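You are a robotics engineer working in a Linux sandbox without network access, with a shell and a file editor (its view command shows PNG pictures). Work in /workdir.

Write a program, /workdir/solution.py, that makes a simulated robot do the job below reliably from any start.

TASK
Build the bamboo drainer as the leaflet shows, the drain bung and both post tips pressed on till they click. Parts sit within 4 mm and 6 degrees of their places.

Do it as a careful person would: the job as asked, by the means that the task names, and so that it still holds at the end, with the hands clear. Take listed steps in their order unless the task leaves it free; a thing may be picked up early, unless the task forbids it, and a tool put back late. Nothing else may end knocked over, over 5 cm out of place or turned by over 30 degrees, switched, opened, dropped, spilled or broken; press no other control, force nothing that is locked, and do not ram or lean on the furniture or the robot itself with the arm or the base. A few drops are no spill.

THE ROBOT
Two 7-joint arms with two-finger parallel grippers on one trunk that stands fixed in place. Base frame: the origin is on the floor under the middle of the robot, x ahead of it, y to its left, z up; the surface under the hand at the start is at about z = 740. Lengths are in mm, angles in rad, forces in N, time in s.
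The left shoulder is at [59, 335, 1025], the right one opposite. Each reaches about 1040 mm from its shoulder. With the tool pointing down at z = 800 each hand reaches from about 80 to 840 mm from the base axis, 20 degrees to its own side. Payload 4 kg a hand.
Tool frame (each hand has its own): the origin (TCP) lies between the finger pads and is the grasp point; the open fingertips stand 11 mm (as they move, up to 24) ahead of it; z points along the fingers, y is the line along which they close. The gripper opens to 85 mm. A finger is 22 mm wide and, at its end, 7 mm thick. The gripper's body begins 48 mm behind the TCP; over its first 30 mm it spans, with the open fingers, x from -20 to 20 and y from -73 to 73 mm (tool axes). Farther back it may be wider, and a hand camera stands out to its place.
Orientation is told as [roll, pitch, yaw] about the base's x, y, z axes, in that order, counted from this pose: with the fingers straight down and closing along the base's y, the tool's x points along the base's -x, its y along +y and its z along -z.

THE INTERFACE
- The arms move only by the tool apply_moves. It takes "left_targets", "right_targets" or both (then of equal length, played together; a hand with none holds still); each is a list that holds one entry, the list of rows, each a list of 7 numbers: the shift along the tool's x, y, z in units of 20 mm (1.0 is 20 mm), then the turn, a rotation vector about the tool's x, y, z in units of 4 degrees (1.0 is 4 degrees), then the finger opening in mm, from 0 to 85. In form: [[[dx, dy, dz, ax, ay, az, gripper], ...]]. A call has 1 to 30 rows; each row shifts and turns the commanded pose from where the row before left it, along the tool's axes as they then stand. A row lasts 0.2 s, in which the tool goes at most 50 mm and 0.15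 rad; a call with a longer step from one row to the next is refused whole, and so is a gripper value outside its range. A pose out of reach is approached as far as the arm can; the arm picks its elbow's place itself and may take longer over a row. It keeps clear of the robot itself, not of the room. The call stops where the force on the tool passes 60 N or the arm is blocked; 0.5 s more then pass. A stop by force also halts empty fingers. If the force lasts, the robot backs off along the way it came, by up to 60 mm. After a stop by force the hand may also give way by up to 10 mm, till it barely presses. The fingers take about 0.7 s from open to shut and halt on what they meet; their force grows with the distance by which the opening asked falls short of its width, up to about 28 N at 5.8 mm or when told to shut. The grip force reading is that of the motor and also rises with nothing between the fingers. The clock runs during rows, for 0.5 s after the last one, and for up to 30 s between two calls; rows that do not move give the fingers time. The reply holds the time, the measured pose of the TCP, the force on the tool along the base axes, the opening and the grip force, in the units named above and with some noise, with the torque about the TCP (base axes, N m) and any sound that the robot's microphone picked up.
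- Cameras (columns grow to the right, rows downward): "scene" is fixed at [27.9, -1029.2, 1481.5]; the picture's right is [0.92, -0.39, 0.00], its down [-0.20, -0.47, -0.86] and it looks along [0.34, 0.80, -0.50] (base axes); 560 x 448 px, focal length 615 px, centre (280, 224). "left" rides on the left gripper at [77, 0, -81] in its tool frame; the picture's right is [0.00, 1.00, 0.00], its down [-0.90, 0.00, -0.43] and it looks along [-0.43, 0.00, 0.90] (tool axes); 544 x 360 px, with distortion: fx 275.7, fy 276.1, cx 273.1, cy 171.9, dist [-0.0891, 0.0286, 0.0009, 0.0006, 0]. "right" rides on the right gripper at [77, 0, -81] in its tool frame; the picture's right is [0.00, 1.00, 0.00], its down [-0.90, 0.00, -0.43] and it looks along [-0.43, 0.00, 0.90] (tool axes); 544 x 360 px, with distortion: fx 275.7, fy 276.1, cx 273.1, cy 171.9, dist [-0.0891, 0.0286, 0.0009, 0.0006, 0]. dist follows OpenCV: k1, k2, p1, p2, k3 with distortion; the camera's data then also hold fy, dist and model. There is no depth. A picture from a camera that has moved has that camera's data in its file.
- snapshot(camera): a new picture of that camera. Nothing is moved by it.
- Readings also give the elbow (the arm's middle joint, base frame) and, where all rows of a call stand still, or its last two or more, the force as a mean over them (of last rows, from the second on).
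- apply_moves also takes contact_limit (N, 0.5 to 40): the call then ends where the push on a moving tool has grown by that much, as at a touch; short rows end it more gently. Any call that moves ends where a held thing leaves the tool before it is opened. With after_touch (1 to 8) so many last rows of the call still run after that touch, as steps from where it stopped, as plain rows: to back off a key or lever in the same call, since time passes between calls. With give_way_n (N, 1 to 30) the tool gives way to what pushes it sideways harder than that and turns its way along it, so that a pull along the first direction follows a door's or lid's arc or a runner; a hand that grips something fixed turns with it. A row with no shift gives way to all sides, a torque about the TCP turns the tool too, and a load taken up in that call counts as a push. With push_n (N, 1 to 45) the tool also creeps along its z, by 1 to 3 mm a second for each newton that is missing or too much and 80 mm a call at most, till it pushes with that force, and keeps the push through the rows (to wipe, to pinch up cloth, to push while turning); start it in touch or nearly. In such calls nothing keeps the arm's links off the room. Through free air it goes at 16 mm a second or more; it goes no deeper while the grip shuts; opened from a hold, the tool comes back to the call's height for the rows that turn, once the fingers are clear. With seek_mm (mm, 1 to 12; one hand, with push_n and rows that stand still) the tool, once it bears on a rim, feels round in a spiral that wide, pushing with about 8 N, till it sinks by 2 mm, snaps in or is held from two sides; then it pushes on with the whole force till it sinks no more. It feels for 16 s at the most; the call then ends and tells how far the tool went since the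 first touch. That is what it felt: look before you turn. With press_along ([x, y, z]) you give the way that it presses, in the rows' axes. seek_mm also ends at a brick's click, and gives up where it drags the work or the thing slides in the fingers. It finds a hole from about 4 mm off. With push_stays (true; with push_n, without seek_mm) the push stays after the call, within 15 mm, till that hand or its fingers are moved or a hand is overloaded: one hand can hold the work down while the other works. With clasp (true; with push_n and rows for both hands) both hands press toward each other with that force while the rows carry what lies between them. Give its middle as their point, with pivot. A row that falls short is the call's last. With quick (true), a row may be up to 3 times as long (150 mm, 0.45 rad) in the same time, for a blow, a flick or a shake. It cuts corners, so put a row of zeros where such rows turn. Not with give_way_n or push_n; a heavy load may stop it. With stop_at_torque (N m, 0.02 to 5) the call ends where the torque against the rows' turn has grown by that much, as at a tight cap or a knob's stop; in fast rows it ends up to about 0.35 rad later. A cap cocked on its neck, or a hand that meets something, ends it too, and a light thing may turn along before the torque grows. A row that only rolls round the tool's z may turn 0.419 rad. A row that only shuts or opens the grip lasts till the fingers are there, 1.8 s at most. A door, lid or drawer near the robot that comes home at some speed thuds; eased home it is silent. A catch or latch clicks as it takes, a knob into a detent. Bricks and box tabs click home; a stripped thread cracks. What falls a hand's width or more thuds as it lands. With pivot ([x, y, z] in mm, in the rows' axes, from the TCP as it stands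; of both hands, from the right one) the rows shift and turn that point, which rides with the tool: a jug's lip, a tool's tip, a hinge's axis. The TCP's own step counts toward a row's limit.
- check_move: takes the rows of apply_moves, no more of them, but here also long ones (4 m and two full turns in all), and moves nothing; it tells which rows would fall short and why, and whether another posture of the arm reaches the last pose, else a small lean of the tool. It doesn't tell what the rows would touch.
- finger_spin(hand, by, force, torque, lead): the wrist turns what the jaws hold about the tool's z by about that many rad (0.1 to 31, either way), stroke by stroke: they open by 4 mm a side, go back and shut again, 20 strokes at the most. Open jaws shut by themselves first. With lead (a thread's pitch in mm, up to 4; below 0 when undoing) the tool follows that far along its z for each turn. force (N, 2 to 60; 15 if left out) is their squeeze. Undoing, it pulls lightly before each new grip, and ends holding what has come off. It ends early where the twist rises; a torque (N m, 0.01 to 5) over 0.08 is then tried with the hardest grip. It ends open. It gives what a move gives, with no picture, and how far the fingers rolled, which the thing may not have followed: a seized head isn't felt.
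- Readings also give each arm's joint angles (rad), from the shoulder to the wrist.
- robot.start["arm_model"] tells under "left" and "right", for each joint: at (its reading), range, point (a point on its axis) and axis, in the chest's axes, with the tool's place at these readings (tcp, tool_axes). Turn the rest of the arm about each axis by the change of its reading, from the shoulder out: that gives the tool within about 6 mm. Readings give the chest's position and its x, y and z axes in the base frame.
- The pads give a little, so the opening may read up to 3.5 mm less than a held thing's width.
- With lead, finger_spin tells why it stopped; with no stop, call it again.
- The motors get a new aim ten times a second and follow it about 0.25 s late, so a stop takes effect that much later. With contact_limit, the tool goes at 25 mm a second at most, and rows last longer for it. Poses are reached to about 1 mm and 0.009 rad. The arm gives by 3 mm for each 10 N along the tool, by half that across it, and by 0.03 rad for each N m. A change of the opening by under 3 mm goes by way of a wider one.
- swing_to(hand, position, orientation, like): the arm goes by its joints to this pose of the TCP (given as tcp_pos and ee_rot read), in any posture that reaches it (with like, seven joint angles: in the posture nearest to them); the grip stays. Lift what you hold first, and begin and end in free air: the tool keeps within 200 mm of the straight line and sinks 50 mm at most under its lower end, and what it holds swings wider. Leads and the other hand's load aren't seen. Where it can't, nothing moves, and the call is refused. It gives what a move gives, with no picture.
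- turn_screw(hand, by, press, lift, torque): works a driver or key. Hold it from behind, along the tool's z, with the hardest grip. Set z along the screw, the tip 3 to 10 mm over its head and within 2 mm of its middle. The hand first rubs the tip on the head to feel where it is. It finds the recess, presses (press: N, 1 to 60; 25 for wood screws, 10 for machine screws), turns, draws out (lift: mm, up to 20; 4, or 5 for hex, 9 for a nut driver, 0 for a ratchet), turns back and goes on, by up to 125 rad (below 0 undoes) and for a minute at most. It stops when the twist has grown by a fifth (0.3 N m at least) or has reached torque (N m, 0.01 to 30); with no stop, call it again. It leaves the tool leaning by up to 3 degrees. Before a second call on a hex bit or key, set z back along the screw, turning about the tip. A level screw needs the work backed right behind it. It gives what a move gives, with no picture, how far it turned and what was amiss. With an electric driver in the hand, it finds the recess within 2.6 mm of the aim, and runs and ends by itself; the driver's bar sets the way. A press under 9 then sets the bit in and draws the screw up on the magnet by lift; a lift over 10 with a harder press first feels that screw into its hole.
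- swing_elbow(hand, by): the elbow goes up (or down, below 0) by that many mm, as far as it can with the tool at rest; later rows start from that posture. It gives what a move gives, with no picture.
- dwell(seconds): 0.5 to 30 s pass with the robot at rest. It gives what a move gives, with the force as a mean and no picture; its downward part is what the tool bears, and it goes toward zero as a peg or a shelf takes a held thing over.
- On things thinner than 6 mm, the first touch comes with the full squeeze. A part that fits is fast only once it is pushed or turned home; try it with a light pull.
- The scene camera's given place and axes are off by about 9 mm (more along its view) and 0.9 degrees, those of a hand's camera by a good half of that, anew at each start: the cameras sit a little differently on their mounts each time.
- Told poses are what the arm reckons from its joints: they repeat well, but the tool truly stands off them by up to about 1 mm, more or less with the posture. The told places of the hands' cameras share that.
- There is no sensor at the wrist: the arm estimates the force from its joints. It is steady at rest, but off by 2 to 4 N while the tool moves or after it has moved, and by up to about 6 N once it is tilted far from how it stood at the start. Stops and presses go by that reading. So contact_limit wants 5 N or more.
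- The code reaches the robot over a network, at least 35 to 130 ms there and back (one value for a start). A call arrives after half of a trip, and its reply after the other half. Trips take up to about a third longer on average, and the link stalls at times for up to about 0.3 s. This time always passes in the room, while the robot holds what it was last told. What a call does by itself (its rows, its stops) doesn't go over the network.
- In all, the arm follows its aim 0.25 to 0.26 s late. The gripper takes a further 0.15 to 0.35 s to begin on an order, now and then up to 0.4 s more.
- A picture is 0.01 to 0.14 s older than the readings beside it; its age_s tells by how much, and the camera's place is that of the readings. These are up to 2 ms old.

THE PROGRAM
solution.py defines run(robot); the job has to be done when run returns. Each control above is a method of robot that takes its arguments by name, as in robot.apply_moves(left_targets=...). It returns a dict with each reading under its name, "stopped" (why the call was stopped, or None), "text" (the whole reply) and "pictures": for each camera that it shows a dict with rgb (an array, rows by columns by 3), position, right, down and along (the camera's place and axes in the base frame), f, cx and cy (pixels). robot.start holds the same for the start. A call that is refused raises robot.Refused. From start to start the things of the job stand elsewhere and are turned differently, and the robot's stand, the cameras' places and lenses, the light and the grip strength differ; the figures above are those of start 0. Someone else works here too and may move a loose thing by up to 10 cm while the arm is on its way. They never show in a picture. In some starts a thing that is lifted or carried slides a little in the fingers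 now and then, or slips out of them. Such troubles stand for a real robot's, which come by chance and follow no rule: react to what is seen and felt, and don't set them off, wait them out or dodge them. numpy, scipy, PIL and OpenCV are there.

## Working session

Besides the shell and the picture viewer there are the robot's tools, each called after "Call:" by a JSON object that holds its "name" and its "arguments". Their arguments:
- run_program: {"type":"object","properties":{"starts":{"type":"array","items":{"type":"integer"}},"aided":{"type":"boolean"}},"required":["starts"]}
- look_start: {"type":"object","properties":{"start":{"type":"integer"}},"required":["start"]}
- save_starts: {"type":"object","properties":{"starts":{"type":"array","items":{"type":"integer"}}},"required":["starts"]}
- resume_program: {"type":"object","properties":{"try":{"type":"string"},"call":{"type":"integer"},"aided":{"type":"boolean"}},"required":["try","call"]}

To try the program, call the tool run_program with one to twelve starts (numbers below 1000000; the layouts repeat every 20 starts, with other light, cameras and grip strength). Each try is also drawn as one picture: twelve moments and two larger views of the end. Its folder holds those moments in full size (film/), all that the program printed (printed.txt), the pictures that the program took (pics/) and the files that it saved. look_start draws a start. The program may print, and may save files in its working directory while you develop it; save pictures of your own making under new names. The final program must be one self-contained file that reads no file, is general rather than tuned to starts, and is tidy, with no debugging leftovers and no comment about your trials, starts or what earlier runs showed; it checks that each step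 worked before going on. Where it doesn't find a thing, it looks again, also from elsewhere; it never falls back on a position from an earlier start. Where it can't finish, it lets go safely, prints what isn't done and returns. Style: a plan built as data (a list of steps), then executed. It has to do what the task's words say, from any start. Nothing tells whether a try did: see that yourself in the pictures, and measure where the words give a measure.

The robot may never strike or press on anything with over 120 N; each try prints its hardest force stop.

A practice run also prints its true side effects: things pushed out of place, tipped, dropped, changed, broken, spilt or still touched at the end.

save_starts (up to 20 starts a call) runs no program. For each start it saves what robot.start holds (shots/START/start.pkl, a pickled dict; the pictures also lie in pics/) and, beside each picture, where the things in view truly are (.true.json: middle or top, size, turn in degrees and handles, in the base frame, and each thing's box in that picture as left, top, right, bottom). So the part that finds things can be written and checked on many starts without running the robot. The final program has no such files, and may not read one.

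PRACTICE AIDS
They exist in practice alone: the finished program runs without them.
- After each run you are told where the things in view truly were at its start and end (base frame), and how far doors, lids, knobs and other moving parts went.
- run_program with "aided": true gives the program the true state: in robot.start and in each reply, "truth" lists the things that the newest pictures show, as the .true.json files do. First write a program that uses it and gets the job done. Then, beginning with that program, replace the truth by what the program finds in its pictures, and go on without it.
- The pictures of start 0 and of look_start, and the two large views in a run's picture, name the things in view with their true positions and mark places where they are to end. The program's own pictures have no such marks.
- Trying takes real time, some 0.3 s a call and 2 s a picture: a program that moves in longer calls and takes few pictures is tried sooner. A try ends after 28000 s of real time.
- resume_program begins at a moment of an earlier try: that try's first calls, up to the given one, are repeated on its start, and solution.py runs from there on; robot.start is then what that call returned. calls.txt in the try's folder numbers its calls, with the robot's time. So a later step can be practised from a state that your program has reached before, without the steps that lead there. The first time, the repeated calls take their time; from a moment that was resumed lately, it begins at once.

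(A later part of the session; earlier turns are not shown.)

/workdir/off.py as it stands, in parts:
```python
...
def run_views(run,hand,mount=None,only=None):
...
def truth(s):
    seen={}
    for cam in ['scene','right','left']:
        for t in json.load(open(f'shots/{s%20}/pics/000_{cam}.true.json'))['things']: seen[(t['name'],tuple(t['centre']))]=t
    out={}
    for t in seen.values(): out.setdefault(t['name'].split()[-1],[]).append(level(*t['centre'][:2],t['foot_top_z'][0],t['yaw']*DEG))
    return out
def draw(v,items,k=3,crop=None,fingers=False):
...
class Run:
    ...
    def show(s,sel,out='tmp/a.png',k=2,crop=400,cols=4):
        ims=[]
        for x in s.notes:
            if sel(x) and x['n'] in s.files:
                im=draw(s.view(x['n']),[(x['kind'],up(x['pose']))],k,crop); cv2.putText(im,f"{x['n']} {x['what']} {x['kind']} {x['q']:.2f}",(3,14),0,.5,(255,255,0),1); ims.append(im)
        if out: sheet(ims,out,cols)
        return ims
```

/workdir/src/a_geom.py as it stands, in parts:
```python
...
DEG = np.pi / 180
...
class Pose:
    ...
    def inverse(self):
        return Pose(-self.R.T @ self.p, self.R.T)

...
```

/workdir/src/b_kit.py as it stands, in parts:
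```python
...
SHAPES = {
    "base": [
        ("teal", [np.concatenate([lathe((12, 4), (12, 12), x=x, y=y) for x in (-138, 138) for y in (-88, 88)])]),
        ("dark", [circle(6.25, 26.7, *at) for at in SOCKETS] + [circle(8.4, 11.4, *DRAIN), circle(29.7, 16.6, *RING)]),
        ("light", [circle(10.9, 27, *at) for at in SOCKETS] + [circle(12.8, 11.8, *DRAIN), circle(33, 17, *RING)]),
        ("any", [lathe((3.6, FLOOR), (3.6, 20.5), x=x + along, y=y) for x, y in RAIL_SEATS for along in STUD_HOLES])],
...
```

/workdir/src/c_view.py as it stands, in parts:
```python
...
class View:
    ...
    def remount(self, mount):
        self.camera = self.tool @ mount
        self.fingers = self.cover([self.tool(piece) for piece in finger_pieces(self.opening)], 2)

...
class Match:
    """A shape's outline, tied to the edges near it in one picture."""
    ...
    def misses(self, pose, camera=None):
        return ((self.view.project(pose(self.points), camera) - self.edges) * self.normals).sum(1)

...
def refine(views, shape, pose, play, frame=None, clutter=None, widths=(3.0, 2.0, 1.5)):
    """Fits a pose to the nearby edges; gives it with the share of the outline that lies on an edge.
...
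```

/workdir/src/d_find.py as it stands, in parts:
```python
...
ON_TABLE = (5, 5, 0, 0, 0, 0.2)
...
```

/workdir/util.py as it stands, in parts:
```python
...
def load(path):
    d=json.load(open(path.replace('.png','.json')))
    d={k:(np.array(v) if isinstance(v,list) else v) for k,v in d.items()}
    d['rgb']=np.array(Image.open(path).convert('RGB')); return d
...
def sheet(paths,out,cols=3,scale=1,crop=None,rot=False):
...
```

```bash
cd /workdir; grep -v 'travel\|checkpoint\|stopped: \|grasp' runs/011_start0/log.txt | cut -c1-200 | sed 's/  */ /g' | awk '/STEP/{n++} n<=5||n>=14'
```

```text
[43 73s] STEP drain bung
[45 76s] locate bung q 1.0 d [-0.21 -0.16 0. ] [ 0. 0. -0.07] at [ 485.7 -332.8 740. ]
[48 81s] shut 13.9 miss [-0.19 0.52 -0.05] force [ 0.5 -1.1 0.1]
[53 87s] held bung q 0.74 d [-0.28 -0.17 0.13] [-0.01 -0.14 -0. ] at [551.3 -48.2 773.4]
[53 87s] locate base q 0.84 d [-0.24 0.91 -0. ] [ 0. 0. -0.01] at [551.4 -81.9 740. ]
[54 88s] above [-0.35 -0.88 18.07] F [ 0.8 -1.8 -1.1] 13.9 
[55 89s] above [-0.13 0.56 9.47] F [ 1.1 -1.3 -1.8] 13.9 
[56 91s] down [0.1 0.33 5.07] F [-0.1 -2.1 -0.9] 13.9 
[57 94s] pressed [549.63 -47.34 780.77] [ 0.2 -0.1 -4.1] the right tool went since the first touch: [-0.6, -0.6, -6.5] | heard: snap | stopped in row 8 (right hand): it sank and bears again, or is 
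[57 94s] seek [ 0.73 -0.36 -1.43] F [ 0.2 -0.1 -4.1] 13.9 the right tool went since the first touch: [-0.6, -0.6, -6.5] | heard: snap | stopped in row 8 (right hand): it sank and bears again, or is
[58 94s] held bung q 1.0 d [-0.25 -0.06 -0.93] [-0.01 0.03 -0. ] at [549.8 -47.9 744.5]
[61 97s] locate bung q 0.94 d [0.75 0.04 0.42] [-0.1 -0.23 0.08] at [550.7 -46.9 745.4]
[61 97s] STEP cup-side rail
[63 100s] locate rail q 1.0 d [-0.23 -0.02 0. ] [0. 0. 0.04] at [373.6 -12.1 740. ]
[66 105s] shut 24.0 miss [0.86 0.09 1.08] force [ 0.6 -0.8 0.3]
[71 111s] held rail q 0.93 d [ 0.23 -0.26 -0.71] [0.03 0.03 0.01] at [604.4 -45.2 782.9]
[71 111s] locate base q 0.62 d [ 1.44 0.14 -0. ] [ 0. 0. -0.3] at [552.8 -81.8 740. ]
[72 112s] above [ 0.42 -0.18 26.41] F [ 1.2 -2. -1.8] 24.0 
[73 114s] above [-0.34 -0.21 18.51] F [ 0. -3.1 -2. ] 24.0 
[74 116s] down [-0.14 -0.11 0.41] F [-1.5 -2.2 4.8] 24.0 
[75 119s] pressed [607.53 -43.54 772.97] [-2.9 -4.4 14. ] 
[76 120s] eased [607.53 -43.54 773.07] [ 0. -3.1 6. ] 
[77 120s] eased [607.43 -43.54 773.07] [ 1. -2.1 3.3] 
[77 120s] press [-0.71 0.82 0.41] F [ 1. -2.1 3.3] 24.0 
[78 120s] held rail q 0.95 d [-0.06 -0.02 -0.05] [0.02 0.22 0.02] at [607.3 -44.1 745.5]
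[81 124s] locate rail q 1.0 d [1.05 0.84 0.84] [ 0.22 -0.06 -0.2 ] at [607.6 -44. 745.8]
[81 124s] STEP other rail
[83 127s] locate rail q 0.99 d [-1.13 0.22 -0. ] [0. 0. 0.17] at [288.3 34.9 740. ]
[86 132s] shut 24.0 miss [ 0.4 0.58 -0.12] force [ 1. -1.6 -0.6]
[91 137s] held rail q 0.95 d [ 0.1 -0.22 -0.69] [0.03 0.15 0.01] at [495.9 -48. 783.4]
[91 137s] locate base q 0.15 d [0.97 0.67 0. ] [ 0. 0. -0.25] at [553.8 -81.1 740. ]
[92 139s] above [ 0.3 0.13 25.59] F [ 1.1 -1.5 0.3] 24.0 
[93 140s] above [ 0.31 0.23 19.69] F [ 1.1 -1. -0.2] 24.0 
[94 143s] down [-0.3 0.56 0.59] F [-1.1 -2.5 -2. ] 24.0 
[95 146s] pressed [497.33 -48.14 773.47] [-2.5 -4.4 14.2] 
[96 147s] eased [497.53 -48.04 773.47] [ 1.2 -2. 5.2] 
[97 148s] eased [497.13 -48.34 773.47] [ 0.1 -1.5 1.3] 
[97 148s] press [-0.03 0.4 0.49] F [ 0.1 -1.5 1.3] 24.0 
[98 148s] held rail q 0.96 d [-0.05 -0.06 -0.07] [0.02 0.16 0.07] at [496.9 -48.8 745.6]
[101 151s] locate rail q 1.0 d [0.35 0.12 0.52] [ 0.15 0.09 -0.02] at [496.9 -48.7 745.5]
[101 151s] STEP peg 1 of the cup-side rail
[104 157s] locate peg q 1.0 d [-0.41 0.43 0. ] [ 0. 0. -0.14] at [556.6 198.1 745. ]
[107 162s] shut 12.0 miss [ 0.13 -0.03 1.31] force [ 0.1 -2.7 0. ]
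[112 169s] held peg q 0.86 d [-0.05 -0.25 0.2 ] [-0.04 0.33 0. ] at [ 610.3 -123.3 789.8]
[112 169s] locate rail q 1.0 d [-0.35 -0.38 -0. ] [-0. 0. 0.17] at [607.2 -44.4 745.8]
[113 170s] above [-0.29 -0.79 27.59] F [-0.4 -0.7 0.3] 11.5 
[114 172s] above [ 0.43 0.24 21.11] F [-1. -0.7 -1.1] 11.5 
[115 175s] down [-0.42 0.02 -3.02] F [-0.7 -1.8 -1.2] 11.5 
[116 177s] pressed [ 610.03 -122.94 830.77] [-2.8 -2.4 15.3] 
[117 178s] eased [ 609.63 -123.14 830.87] [-0.8 -1.1 7.4] 
[118 179s] eased [ 609.63 -123.24 830.87] [ 0. -0.8 4.7] 
[118 179s] press [-0.38 1.95 -4. ] F [ 0. -0.8 4.7] 11.5 
[119 179s] held peg q 0.51 d [0.63 0.19 0.11] [ 0.44 0.06 -0. ] at [ 611.2 -123.9 745.3]
[122 183s] locate peg q 0.97 d [-2.9 2.98 -4.84] [ 1.46 2.81 -0.04] at [ 607.2 -121.4 744.7]
[122 183s] STEP peg 2 of the cup-side rail
[125 191s] locate peg q 0.52 d [-0.7 0.38 0. ] [ 0. 0. -0.01] at [550.3 241.6 745. ]
[128 196s] shut 12.0 miss [-0. 0.18 0.02] force [0.3 0.8 1. ]
[133 203s] held peg q 0.43 d [ 0.08 0.1 -0. ] [-0.03 0.03 -0. ] at [607.7 -83.9 789.5]
[133 203s] locate rail q 0.69 d [-0.44 0.71 -0. ] [0. 0. 1.01] at [606.8 -43.7 745.8]
[134 205s] above [ 0.83 -0.24 28.73] F [1. 0.4 1. ] 12.0 
[135 206s] above [ 0.24 1.26 20.23] F [ 0.5 0.2 -0.1] 12.0 
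[136 209s] down [ 0.03 -0.84 -2.58] F [1.4 0.5 1. ] 12.0 
[137 211s] pressed [609.3 -84.5 831.36] [-0.9 1.9 14.7] 
[138 212s] eased [609.4 -84.2 831.46] [ 0.9 -0.1 8.3] 
[139 213s] eased [609.4 -84.2 831.46] [ 0.6 -1.2 4.4] 
[139 213s] press [ 2.26 1.07 -4.56] F [ 0.6 -1.2 4.4] 12.0 
[140 213s] held peg q 0.23 d [0.65 0.02 0.24] [-0.02 -0.04 0. ] at [610.4 -86.4 745. ]
[143 217s] locate peg q 0.49 d [ 0.97 -1.94 -0.97] [-0.15 -0.04 0. ] at [609.9 -85.6 748.7]
[293 430s] STEP cup
[296 438s] locate cup q 0.91 d [-0.36 0.56 0. ] [0. 0. 2.21] at [ 626.5 -313.2 740. ]
[299 444s] shut 58.0 miss [0.42 0.28 0.35] force [-0.8 -2.8 -0.3]
[304 449s] held cup q 0.91 d [ 0. -0.3 0.1] [-0.47 -0.06 0. ] at [ 612.6 -186.7 778.6]
[304 449s] locate base q 0.88 d [1.71 0.16 0. ] [0. 0. 0.01] at [554.5 -81.6 740. ]
[305 451s] above [ 0.55 -0.25 21.6 ] F [-0.4 -2.7 -1.4] 58.0 
[306 452s] above [ 0.95 0.7 15.61] F [ 0. -2.4 -0.5] 58.0 
[307 454s] down [-0.38 0.25 -0.2 ] F [-0.4 -4. 4.8] 58.0 
[308 457s] pressed [ 614.73 -186.64 822.67] [-3.8 -4.9 14.1] 
[309 458s] eased [ 614.73 -186.54 822.77] [-1.2 -4.7 6.5] 
[310 459s] eased [ 614.73 -186.54 822.77] [ 1.2 -4.5 1.7] 
[310 459s] press [-0.41 0.51 -0.2 ] F [ 1.2 -4.5 1.7] 58.0 
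[311 459s] held cup q 0.92 d [-0.07 -0.02 0.04] [ 0.11 -0.05 0. ] at [ 614.9 -187.3 744.8]
[314 462s] locate cup q 0.94 d [ 0.66 0.21 -0.01] [ 0. -0.08 -1.31] at [ 615.1 -187.3 745. ]
[314 462s] STEP divider
[316 466s] locate divider q 0.76 d [-0.42 0.27 0. ] [0. 0. 0.15] at [ 302.8 -190.5 740. ]
[319 470s] shut 14.8 miss [ 0.68 -0.02 0.04] force [-0.1 -3. 0.1]
[324 476s] held divider q 0.83 d [ 0.48 -0.33 -0.66] [-0.42 -0.35 0.18] at [ 614.2 -187. 855.6]
[324 476s] locate cup q 0.85 d [-0.21 0.83 0. ] [-0. -0. 0.12] at [ 614.9 -186.5 745. ]
[325 478s] above [ 0.33 -0.4 95.28] F [-0.1 -1.4 -0.1] 14.8 
[326 479s] above [-0.05 1.54 88.28] F [ 0.3 -3. -0.4] 14.8 
[328 490s] down [-0.56 -0.53 1.48] F [ 1. -1.9 -0.2] 14.8 
[329 492s] pressed [ 615.43 -185.14 862.97] [-1.8 -3.1 7.2] 
[330 493s] eased [ 615.03 -185.14 862.97] [ 0.8 -4.2 3.3] 
[330 493s] press [-0.9 0.46 1.37] F [ 0.8 -4.2 3.3] 14.8 
[331 493s] held divider q 0.2 d [-0.05 0.14 0.14] [ 1.53 -0.18 0.02] at [ 613.8 -187.7 749.3]
[334 496s] locate divider q 0.24 d [ 2. -4. 0.15] [ 0.01 -0. -0.01] at [ 616.9 -190.5 748.1]
[334 496s] STEP post 1
[337 502s] locate post q 0.9 d [-0.9 0.59 0. ] [0. 0. 0.] at [597.7 204. 745. ]
[340 509s] shut 12.0 miss [-0.86 0.36 -0.08] force [0.4 0.2 0.6]
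[345 520s] held post q 0.95 d [0.27 0.49 0.21] [ 0.12 -0.06 -0. ] at [ 545.3 -191. 788.9]
[345 520s] locate base q 0.83 d [-0.84 0.74 0. ] [0. 0. 0.44] at [553.7 -80.9 740. ]
[346 521s] above [-0.92 0.74 31.54] F [ 1.4 -0.6 0.4] 12.0 
[347 522s] above [-0.31 0.81 24.74] F [0.9 0. 0.5] 12.0 
[348 526s] down [ 0.36 -0.1 -0.07] F [ 1.8 -0.1 4.3] 12.0 
[349 528s] pressed [ 545.8 -190.5 866.46] [-0.4 2.5 13.4] 
[350 529s] eased [ 545.4 -189.8 866.56] [1.1 0.5 7.8] 
[351 530s] eased [ 545.5 -190. 866.56] [2. 0.7 6.8] 
[352 530s] eased [ 545.5 -190. 866.66] [2.2 0.6 3. ] 
[352 530s] press [1.33 0.26 0.03] F [2.2 0.6 3. ] 12.0 
[353 530s] held post q 0.8 d [-0.02 0.04 -0.11] [-0.45 -0.1 0. ] at [ 547.3 -189.9 745.1]
[356 534s] locate post q 0.93 d [ 0.06 -0.08 -0.34] [-0.08 0.09 -0.02] at [ 546.5 -189.4 744.7]
[356 534s] STEP post 2
[358 537s] locate post q 0.9 d [-2.1 -1.61 0. ] [0. 0. 0.04] at [590.5 245.4 745. ]
[361 542s] shut 12.0 miss [ 0.72 1.29 -0.07] force [ 2.1 -0.6 0.9]
[366 552s] held post q 0.99 d [-1.73 0.57 0.14] [ 0.21 -0.1 -0. ] at [ 492.5 -192.7 789.2]
[366 552s] locate base q 0.85 d [0.19 0.14 0. ] [ 0. 0. -0.07] at [553.9 -80.8 740. ]
[367 554s] above [-0.71 -1.2 31.64] F [ 0.7 -0.4 0.9] 12.0 
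[368 555s] above [ 0.88 0.74 26.19] F [1.9 1. 0.1] 12.0 
[369 558s] down [ 0.28 0.06 -0.03] F [1.4 0.5 4.9] 12.0 
[370 561s] pressed [ 487.9 -191.6 865.26] [ 0.5 0.8 14.7] 
[371 562s] eased [ 487.8 -191.1 865.36] [ 1.6 -0.6 8.4] 
[372 562s] eased [ 487.8 -190.8 865.46] [ 1.2 -1.7 5.3] 
[373 563s] eased [ 487.8 -190.6 865.46] [ 1.1 -1.6 3. ] 
[373 563s] press [ 0.63 0.65 -0.02] F [ 1.1 -1.6 3. ] 12.0 
[374 563s] held post q 0.84 d [-0.26 0.12 0.04] [-0.03 0.18 -0. ] at [ 491.2 -192. 745. ]
[377 567s] locate post q 0.98 d [ 0.08 -0.21 -0.55] [-0.04 0.08 -0.05] at [ 490.6 -191.8 744.4]
[377 567s] STEP tip of post 1
[380 575s] locate tip q 1.0 d [-0.53 0.25 0. ] [ 0. 0. -0.03] at [ 393.7 -189.5 740. ]
[383 580s] shut 22.1 miss [ 0.14 -0.54 0.39] force [ 0.1 -0.4 1. ]
[387 584s] held tip q 1.0 d [-0.15 -0.29 -0.18] [ 0.01 -0.12 -0. ] at [ 547.7 -188.6 892.5]
[387 584s] locate post q 0.93 d [-0.73 -0.83 0. ] [-0. -0. 0.04] at [ 545.8 -190.1 744.7]
[388 586s] above [ 0.22 -0.88 22.02] F [-0.8 -1.9 0. ] 22.1 
[389 587s] above [-0.19 0.41 16.52] F [ 1. -1. 0.] 22.1 
[390 590s] down [-0. 0.7 3.82] F [ 0.3 -2. -0.8] 22.1 
[391 592s] pressed [ 550.53 -187.34 867.47] [ 0.6 -1.1 21.7] heard: snap
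[392 593s] eased [ 548.33 -188.54 867.67] [ 1. -1.7 10.2] 
[393 594s] eased [ 547.93 -189.24 868.17] [ 1.1 -2.1 5.1] 
[394 594s] eased [ 547.53 -189.44 868.27] [-0.5 -2.9 1.3] 
[394 594s] press [ -0.06 1.66 -15.68] F [-0.5 -2.9 1.3] 21.6 
[395 594s] held tip q 0.0 d [-0. -0. -0.] [ 0. -0. -0.] at [ 547.6 -189.8 841. ]
[398 598s] locate tip q 1.0 d [-0.11 0.11 0.91] [ 0.07 -0.18 -0.08] at [ 545.9 -189.8 857.6]
[398 598s] STEP tip of post 2
[402 608s] locate tip q 1.0 d [-0.36 0.47 0. ] [ 0. 0. -0.1] at [ 412. -345.4 740. ]
[405 612s] shut 22.1 miss [-0.52 0.19 0.19] force [-1. -1.7 -0.8]
[409 617s] held tip q 1.0 d [-0.04 -0.21 -0.22] [-0. -0.06 -0. ] at [ 491.4 -191.9 890.6]
[409 617s] locate post q 1.0 d [-0.86 -0. 0. ] [-0. -0. 0.01] at [ 489.8 -191.8 744.4]
[410 618s] above [ 0.71 -0.88 23.07] F [-0.3 -1.9 0.2] 22.1 
[411 620s] above [ 0.05 0.49 16.38] F [ 1.1 -1. -0.4] 22.1 
[412 622s] down [-1.25 1.06 4.47] F [ 0. -2.7 -1. ] 22.1 
[413 624s] pressed [ 494.43 -189.34 866.77] [ 0.6 -1.1 21.6] heard: snap
[414 625s] eased [ 493.03 -190.84 867.37] [ 0.6 -0.4 10.8] 
[415 626s] eased [ 491.73 -191.24 867.37] [ 0.6 -1.3 5. ] 
[416 627s] eased [ 490.93 -190.94 867.57] [-0.6 -1.6 0.3] 
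[416 627s] press [ -0.82 0.76 -16.23] F [-0.6 -1.6 0.3] 21.1 
[417 627s] held tip q 0.0 d [ 0. -0. 0.] [-0. -0. -0.] at [ 490.6 -190.9 840.2]
[420 630s] locate tip q 1.0 d [ 0.42 -0.7 1.03] [ 0.1 -0.43 -0.12] at [ 490.4 -192.4 857.5]
```

View /workdir/runs/011_start0/film.png

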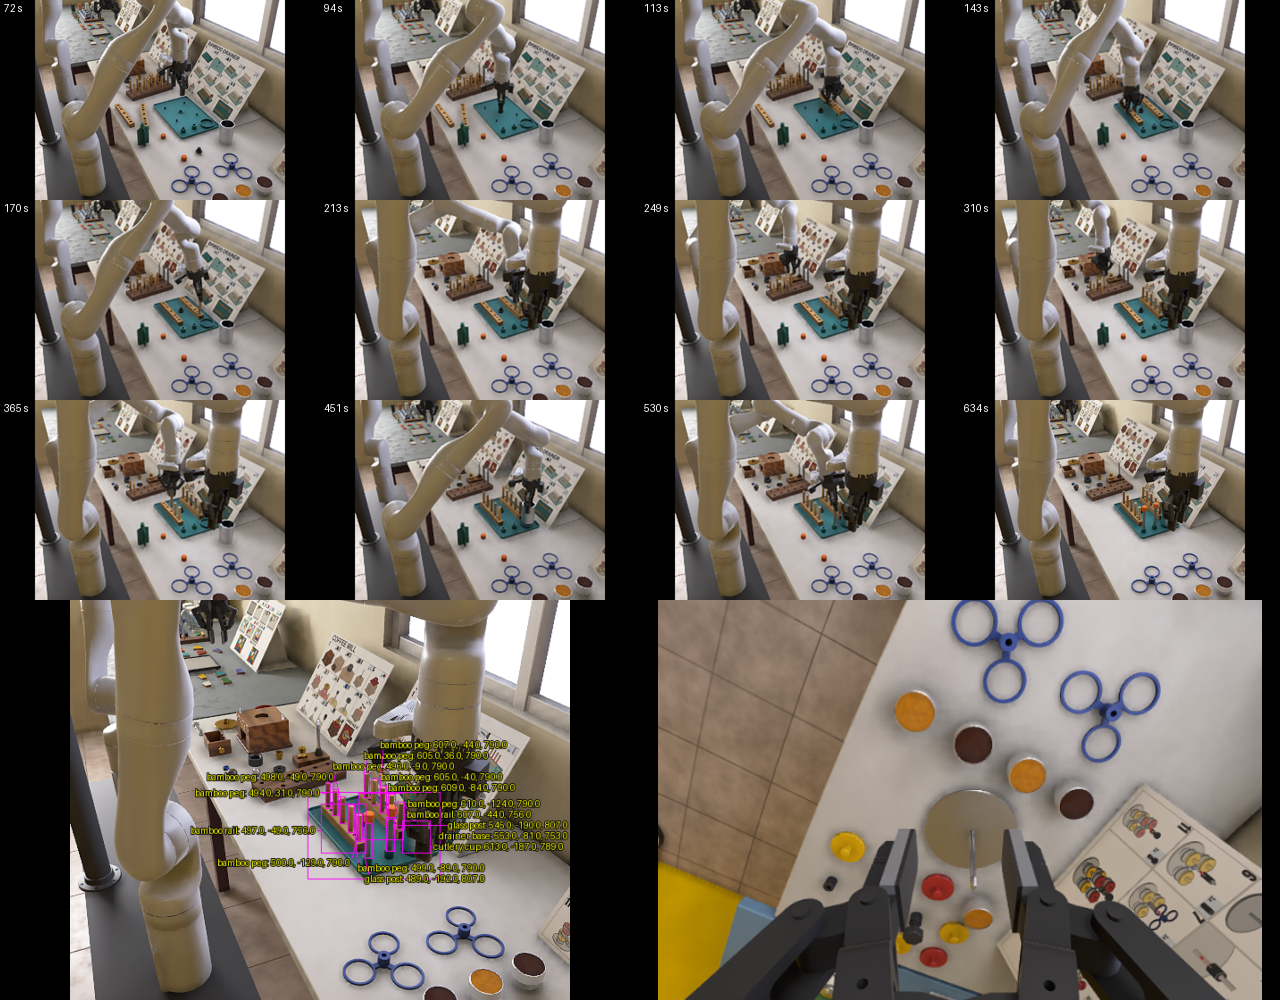

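```bash
cd /workdir
python - <<'E'
from off import *
r=Run('011*')
print(' '.join(f"{x['n']}{x['what'][0]}{x['kind'][:2]}{x['q']:.2f}" for x in r.notes if 140<x['n']<295))
r.show(lambda x:(x['n'],x['kind']) in [(91,'base'),(125,'peg'),(133,'peg'),(133,'rail'),(122,'peg'),(334,'divider'),(358,'post'),(387,'post')],k=2,crop=380)
E
```

```text
143lpe0.49 145lpe1.00 152hpe0.58 152lra0.99 160hpe0.32 163lpe0.74 165lpe1.00 172hpe0.68 172lra0.97 179hpe0.39 182lpe0.74 185lpe1.00 192hpe0.72 192lra0.93 199hpe0.48 202lpe0.90 204lpe0.98 211hpe0.72 211lra0.99 218hpe0.42 221lpe0.96 223lpe1.00 230hpe0.59 230lra0.99 235hpe0.33 238lpe0.66 240lpe0.80 247hpe0.65 247lra0.99 254hpe0.40 257lpe0.73 259lpe0.98 266hpe0.52 266lra1.00 271hpe0.35 274lpe0.72 276lpe0.71 283hpe0.66 283lra0.98 290hpe0.28 293lpe0.80
```

View /workdir/tmp/a.png

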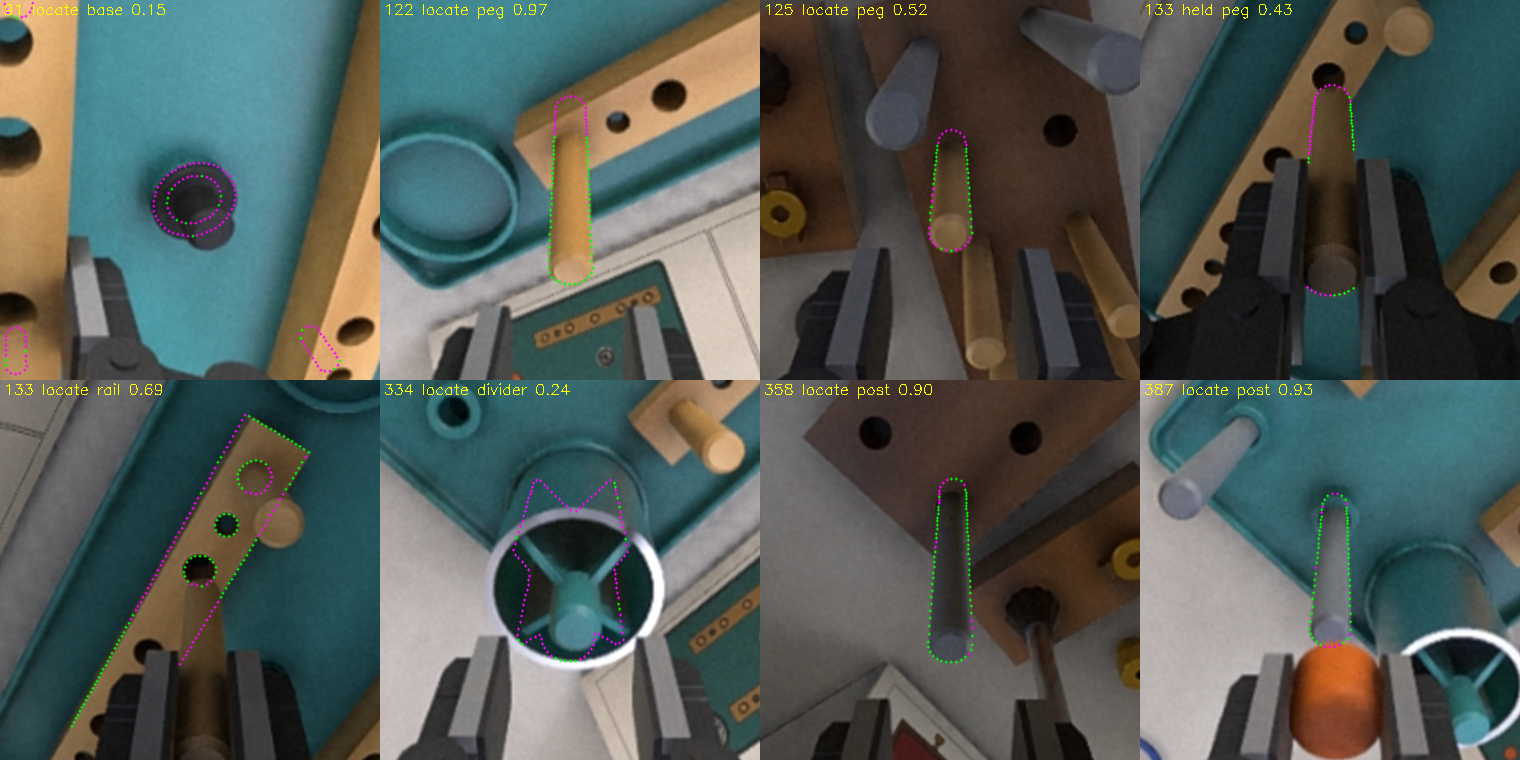

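```bash
cd /workdir && python - <<'E'
from t_par import *
F=pickle.load(open('tmp/found.pkl','rb'))
obs=[]
for s in (1,4,5,11,12,15):
    vs=run_views(f'008_start{s}','right')[1:]
    for v,(tp,tR,cp,cR) in zip(vs,F[s][1]['right']): v.tool=Pose(tp,tR); v.remount(v.tool.inverse()@Pose(cp,cR))
    p,q=refine(vs[-6:],SHAPES['base'][1:],Pose(*F[s][0][0][1:]),ON_TABLE)
    rows=[]
    for v in vs[-6:]:
        m=Match(v,SHAPES['base'][:1],p,3); d=np.linalg.norm(p(m.points)-v.camera.p,axis=1); dz=v.camera.inverse()(p(m.points))[:,2]
        rows.append(np.c_[m.points,-m.misses(p)*dz/276,m.clear])
    rows=np.concatenate(rows); rows=rows[rows[:,4]>.6]; out=[]
    for ax,sg in ((0,1),(0,-1),(1,1),(1,-1)):
        e=(150,100)[ax]; k=rows[:,ax]*sg>e-.01; t=rows[k,1-ax]; c=least_squares(lambda c:c[0]+c[1]*t/100-rows[k,3],[0,0],loss='cauchy',f_scale=.3).x
        out.append(f"{'uv'[ax]}{sg:+d}: {c[0]:.2f} {c[1]:+.2f}/100 z{rows[k,2].mean():.0f}")
    k=(abs(rows[:,0])>142)&(abs(rows[:,1])>92); print(s,' | '.join(out),'corner %.2f'%np.median(rows[k,3]), 'yaw-true %.2f'%(p.yaw/DEG-truth(s)['base'][0].yaw/DEG))
E
```

```text
1 u+1: 0.83 -0.12/100 z12 | u-1: -0.79 +0.13/100 z12 | v+1: 0.01 -0.32/100 z12 | v-1: 0.57 +0.10/100 z12 corner 0.35 yaw-true -0.10
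4 u+1: 0.97 -0.16/100 z12 | u-1: 0.53 -0.23/100 z12 | v+1: -0.01 +0.15/100 z12 | v-1: 0.18 -0.01/100 z9 corner 0.23 yaw-true 0.19
5 u+1: 0.96 -0.05/100 z12 | u-1: -0.15 +0.32/100 z12 | v+1: 0.48 -0.05/100 z12 | v-1: -0.43 +0.29/100 z9 corner 0.58 yaw-true -0.20
11 u+1: 0.56 -0.33/100 z12 | u-1: -0.39 -0.12/100 z12 | v+1: -0.79 -0.17/100 z12 | v-1: 0.37 +0.08/100 z12 corner 0.03 yaw-true -0.51
12 u+1: 0.65 -0.20/100 z12 | u-1: -0.88 +0.34/100 z12 | v+1: -0.34 -0.44/100 z12 | v-1: 0.39 +0.01/100 z12 corner 0.32 yaw-true 0.54
15 u+1: 0.82 +0.09/100 z12 | u-1: -0.42 +0.71/100 z12 | v+1: 0.09 +0.03/100 z12 | v-1: 0.61 +0.25/100 z12 corner 0.56 yaw-true -0.16
```

```bash
cd /workdir && python - <<'E'
from off import *
F=pickle.load(open('tmp/found.pkl','rb'))
def views(s):
    out=[]
    for h in ('right','left'):
        vs=run_views(f'008_start{s}',h)[1:]
        for v,(tp,tR,cp,cR) in zip(vs,F[s][1][h]): v.tool=Pose(tp,tR); v.remount(v.tool.inverse()@Pose(cp,cR))
        out+=vs[:len(vs)-4]
    return out
ims=[]
for s in F:
    b,l=[Pose(*F[s][0][i][1:]) for i in (0,1)]; print(s,l.p[:2],round(l.yaw/DEG,1),(l.p-b.p)[:2])
    if s in (16,17,1): ims.append(draw(views(s)[0],[('leaflet',l)],1))
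sheet(ims,'tmp/a.png',3)
v=views(16)[0]
E
```

```text
1 [ 679.31 -288.13] 1.9 [ 152.3  -240.28]
4 [749.06 -43.09] -1.0 [208.69 -99.07]
5 [754.03 -61.55] 5.2 [201.06 -43.42]
11 [649.39  23.73] 0.1 [167.71 -63.33]
12 [ 603.85 -104.01] -0.2 [ 150.14 -113.86]
15 [637.95 -13.57] -0.0 [ 179.93 -114.79]
16 [449.05  -2.88] -2.9 [-83.64 -82.63]
17 [ 705.29 -139.12] -0.7 [ 176.31 -145.9 ]
```

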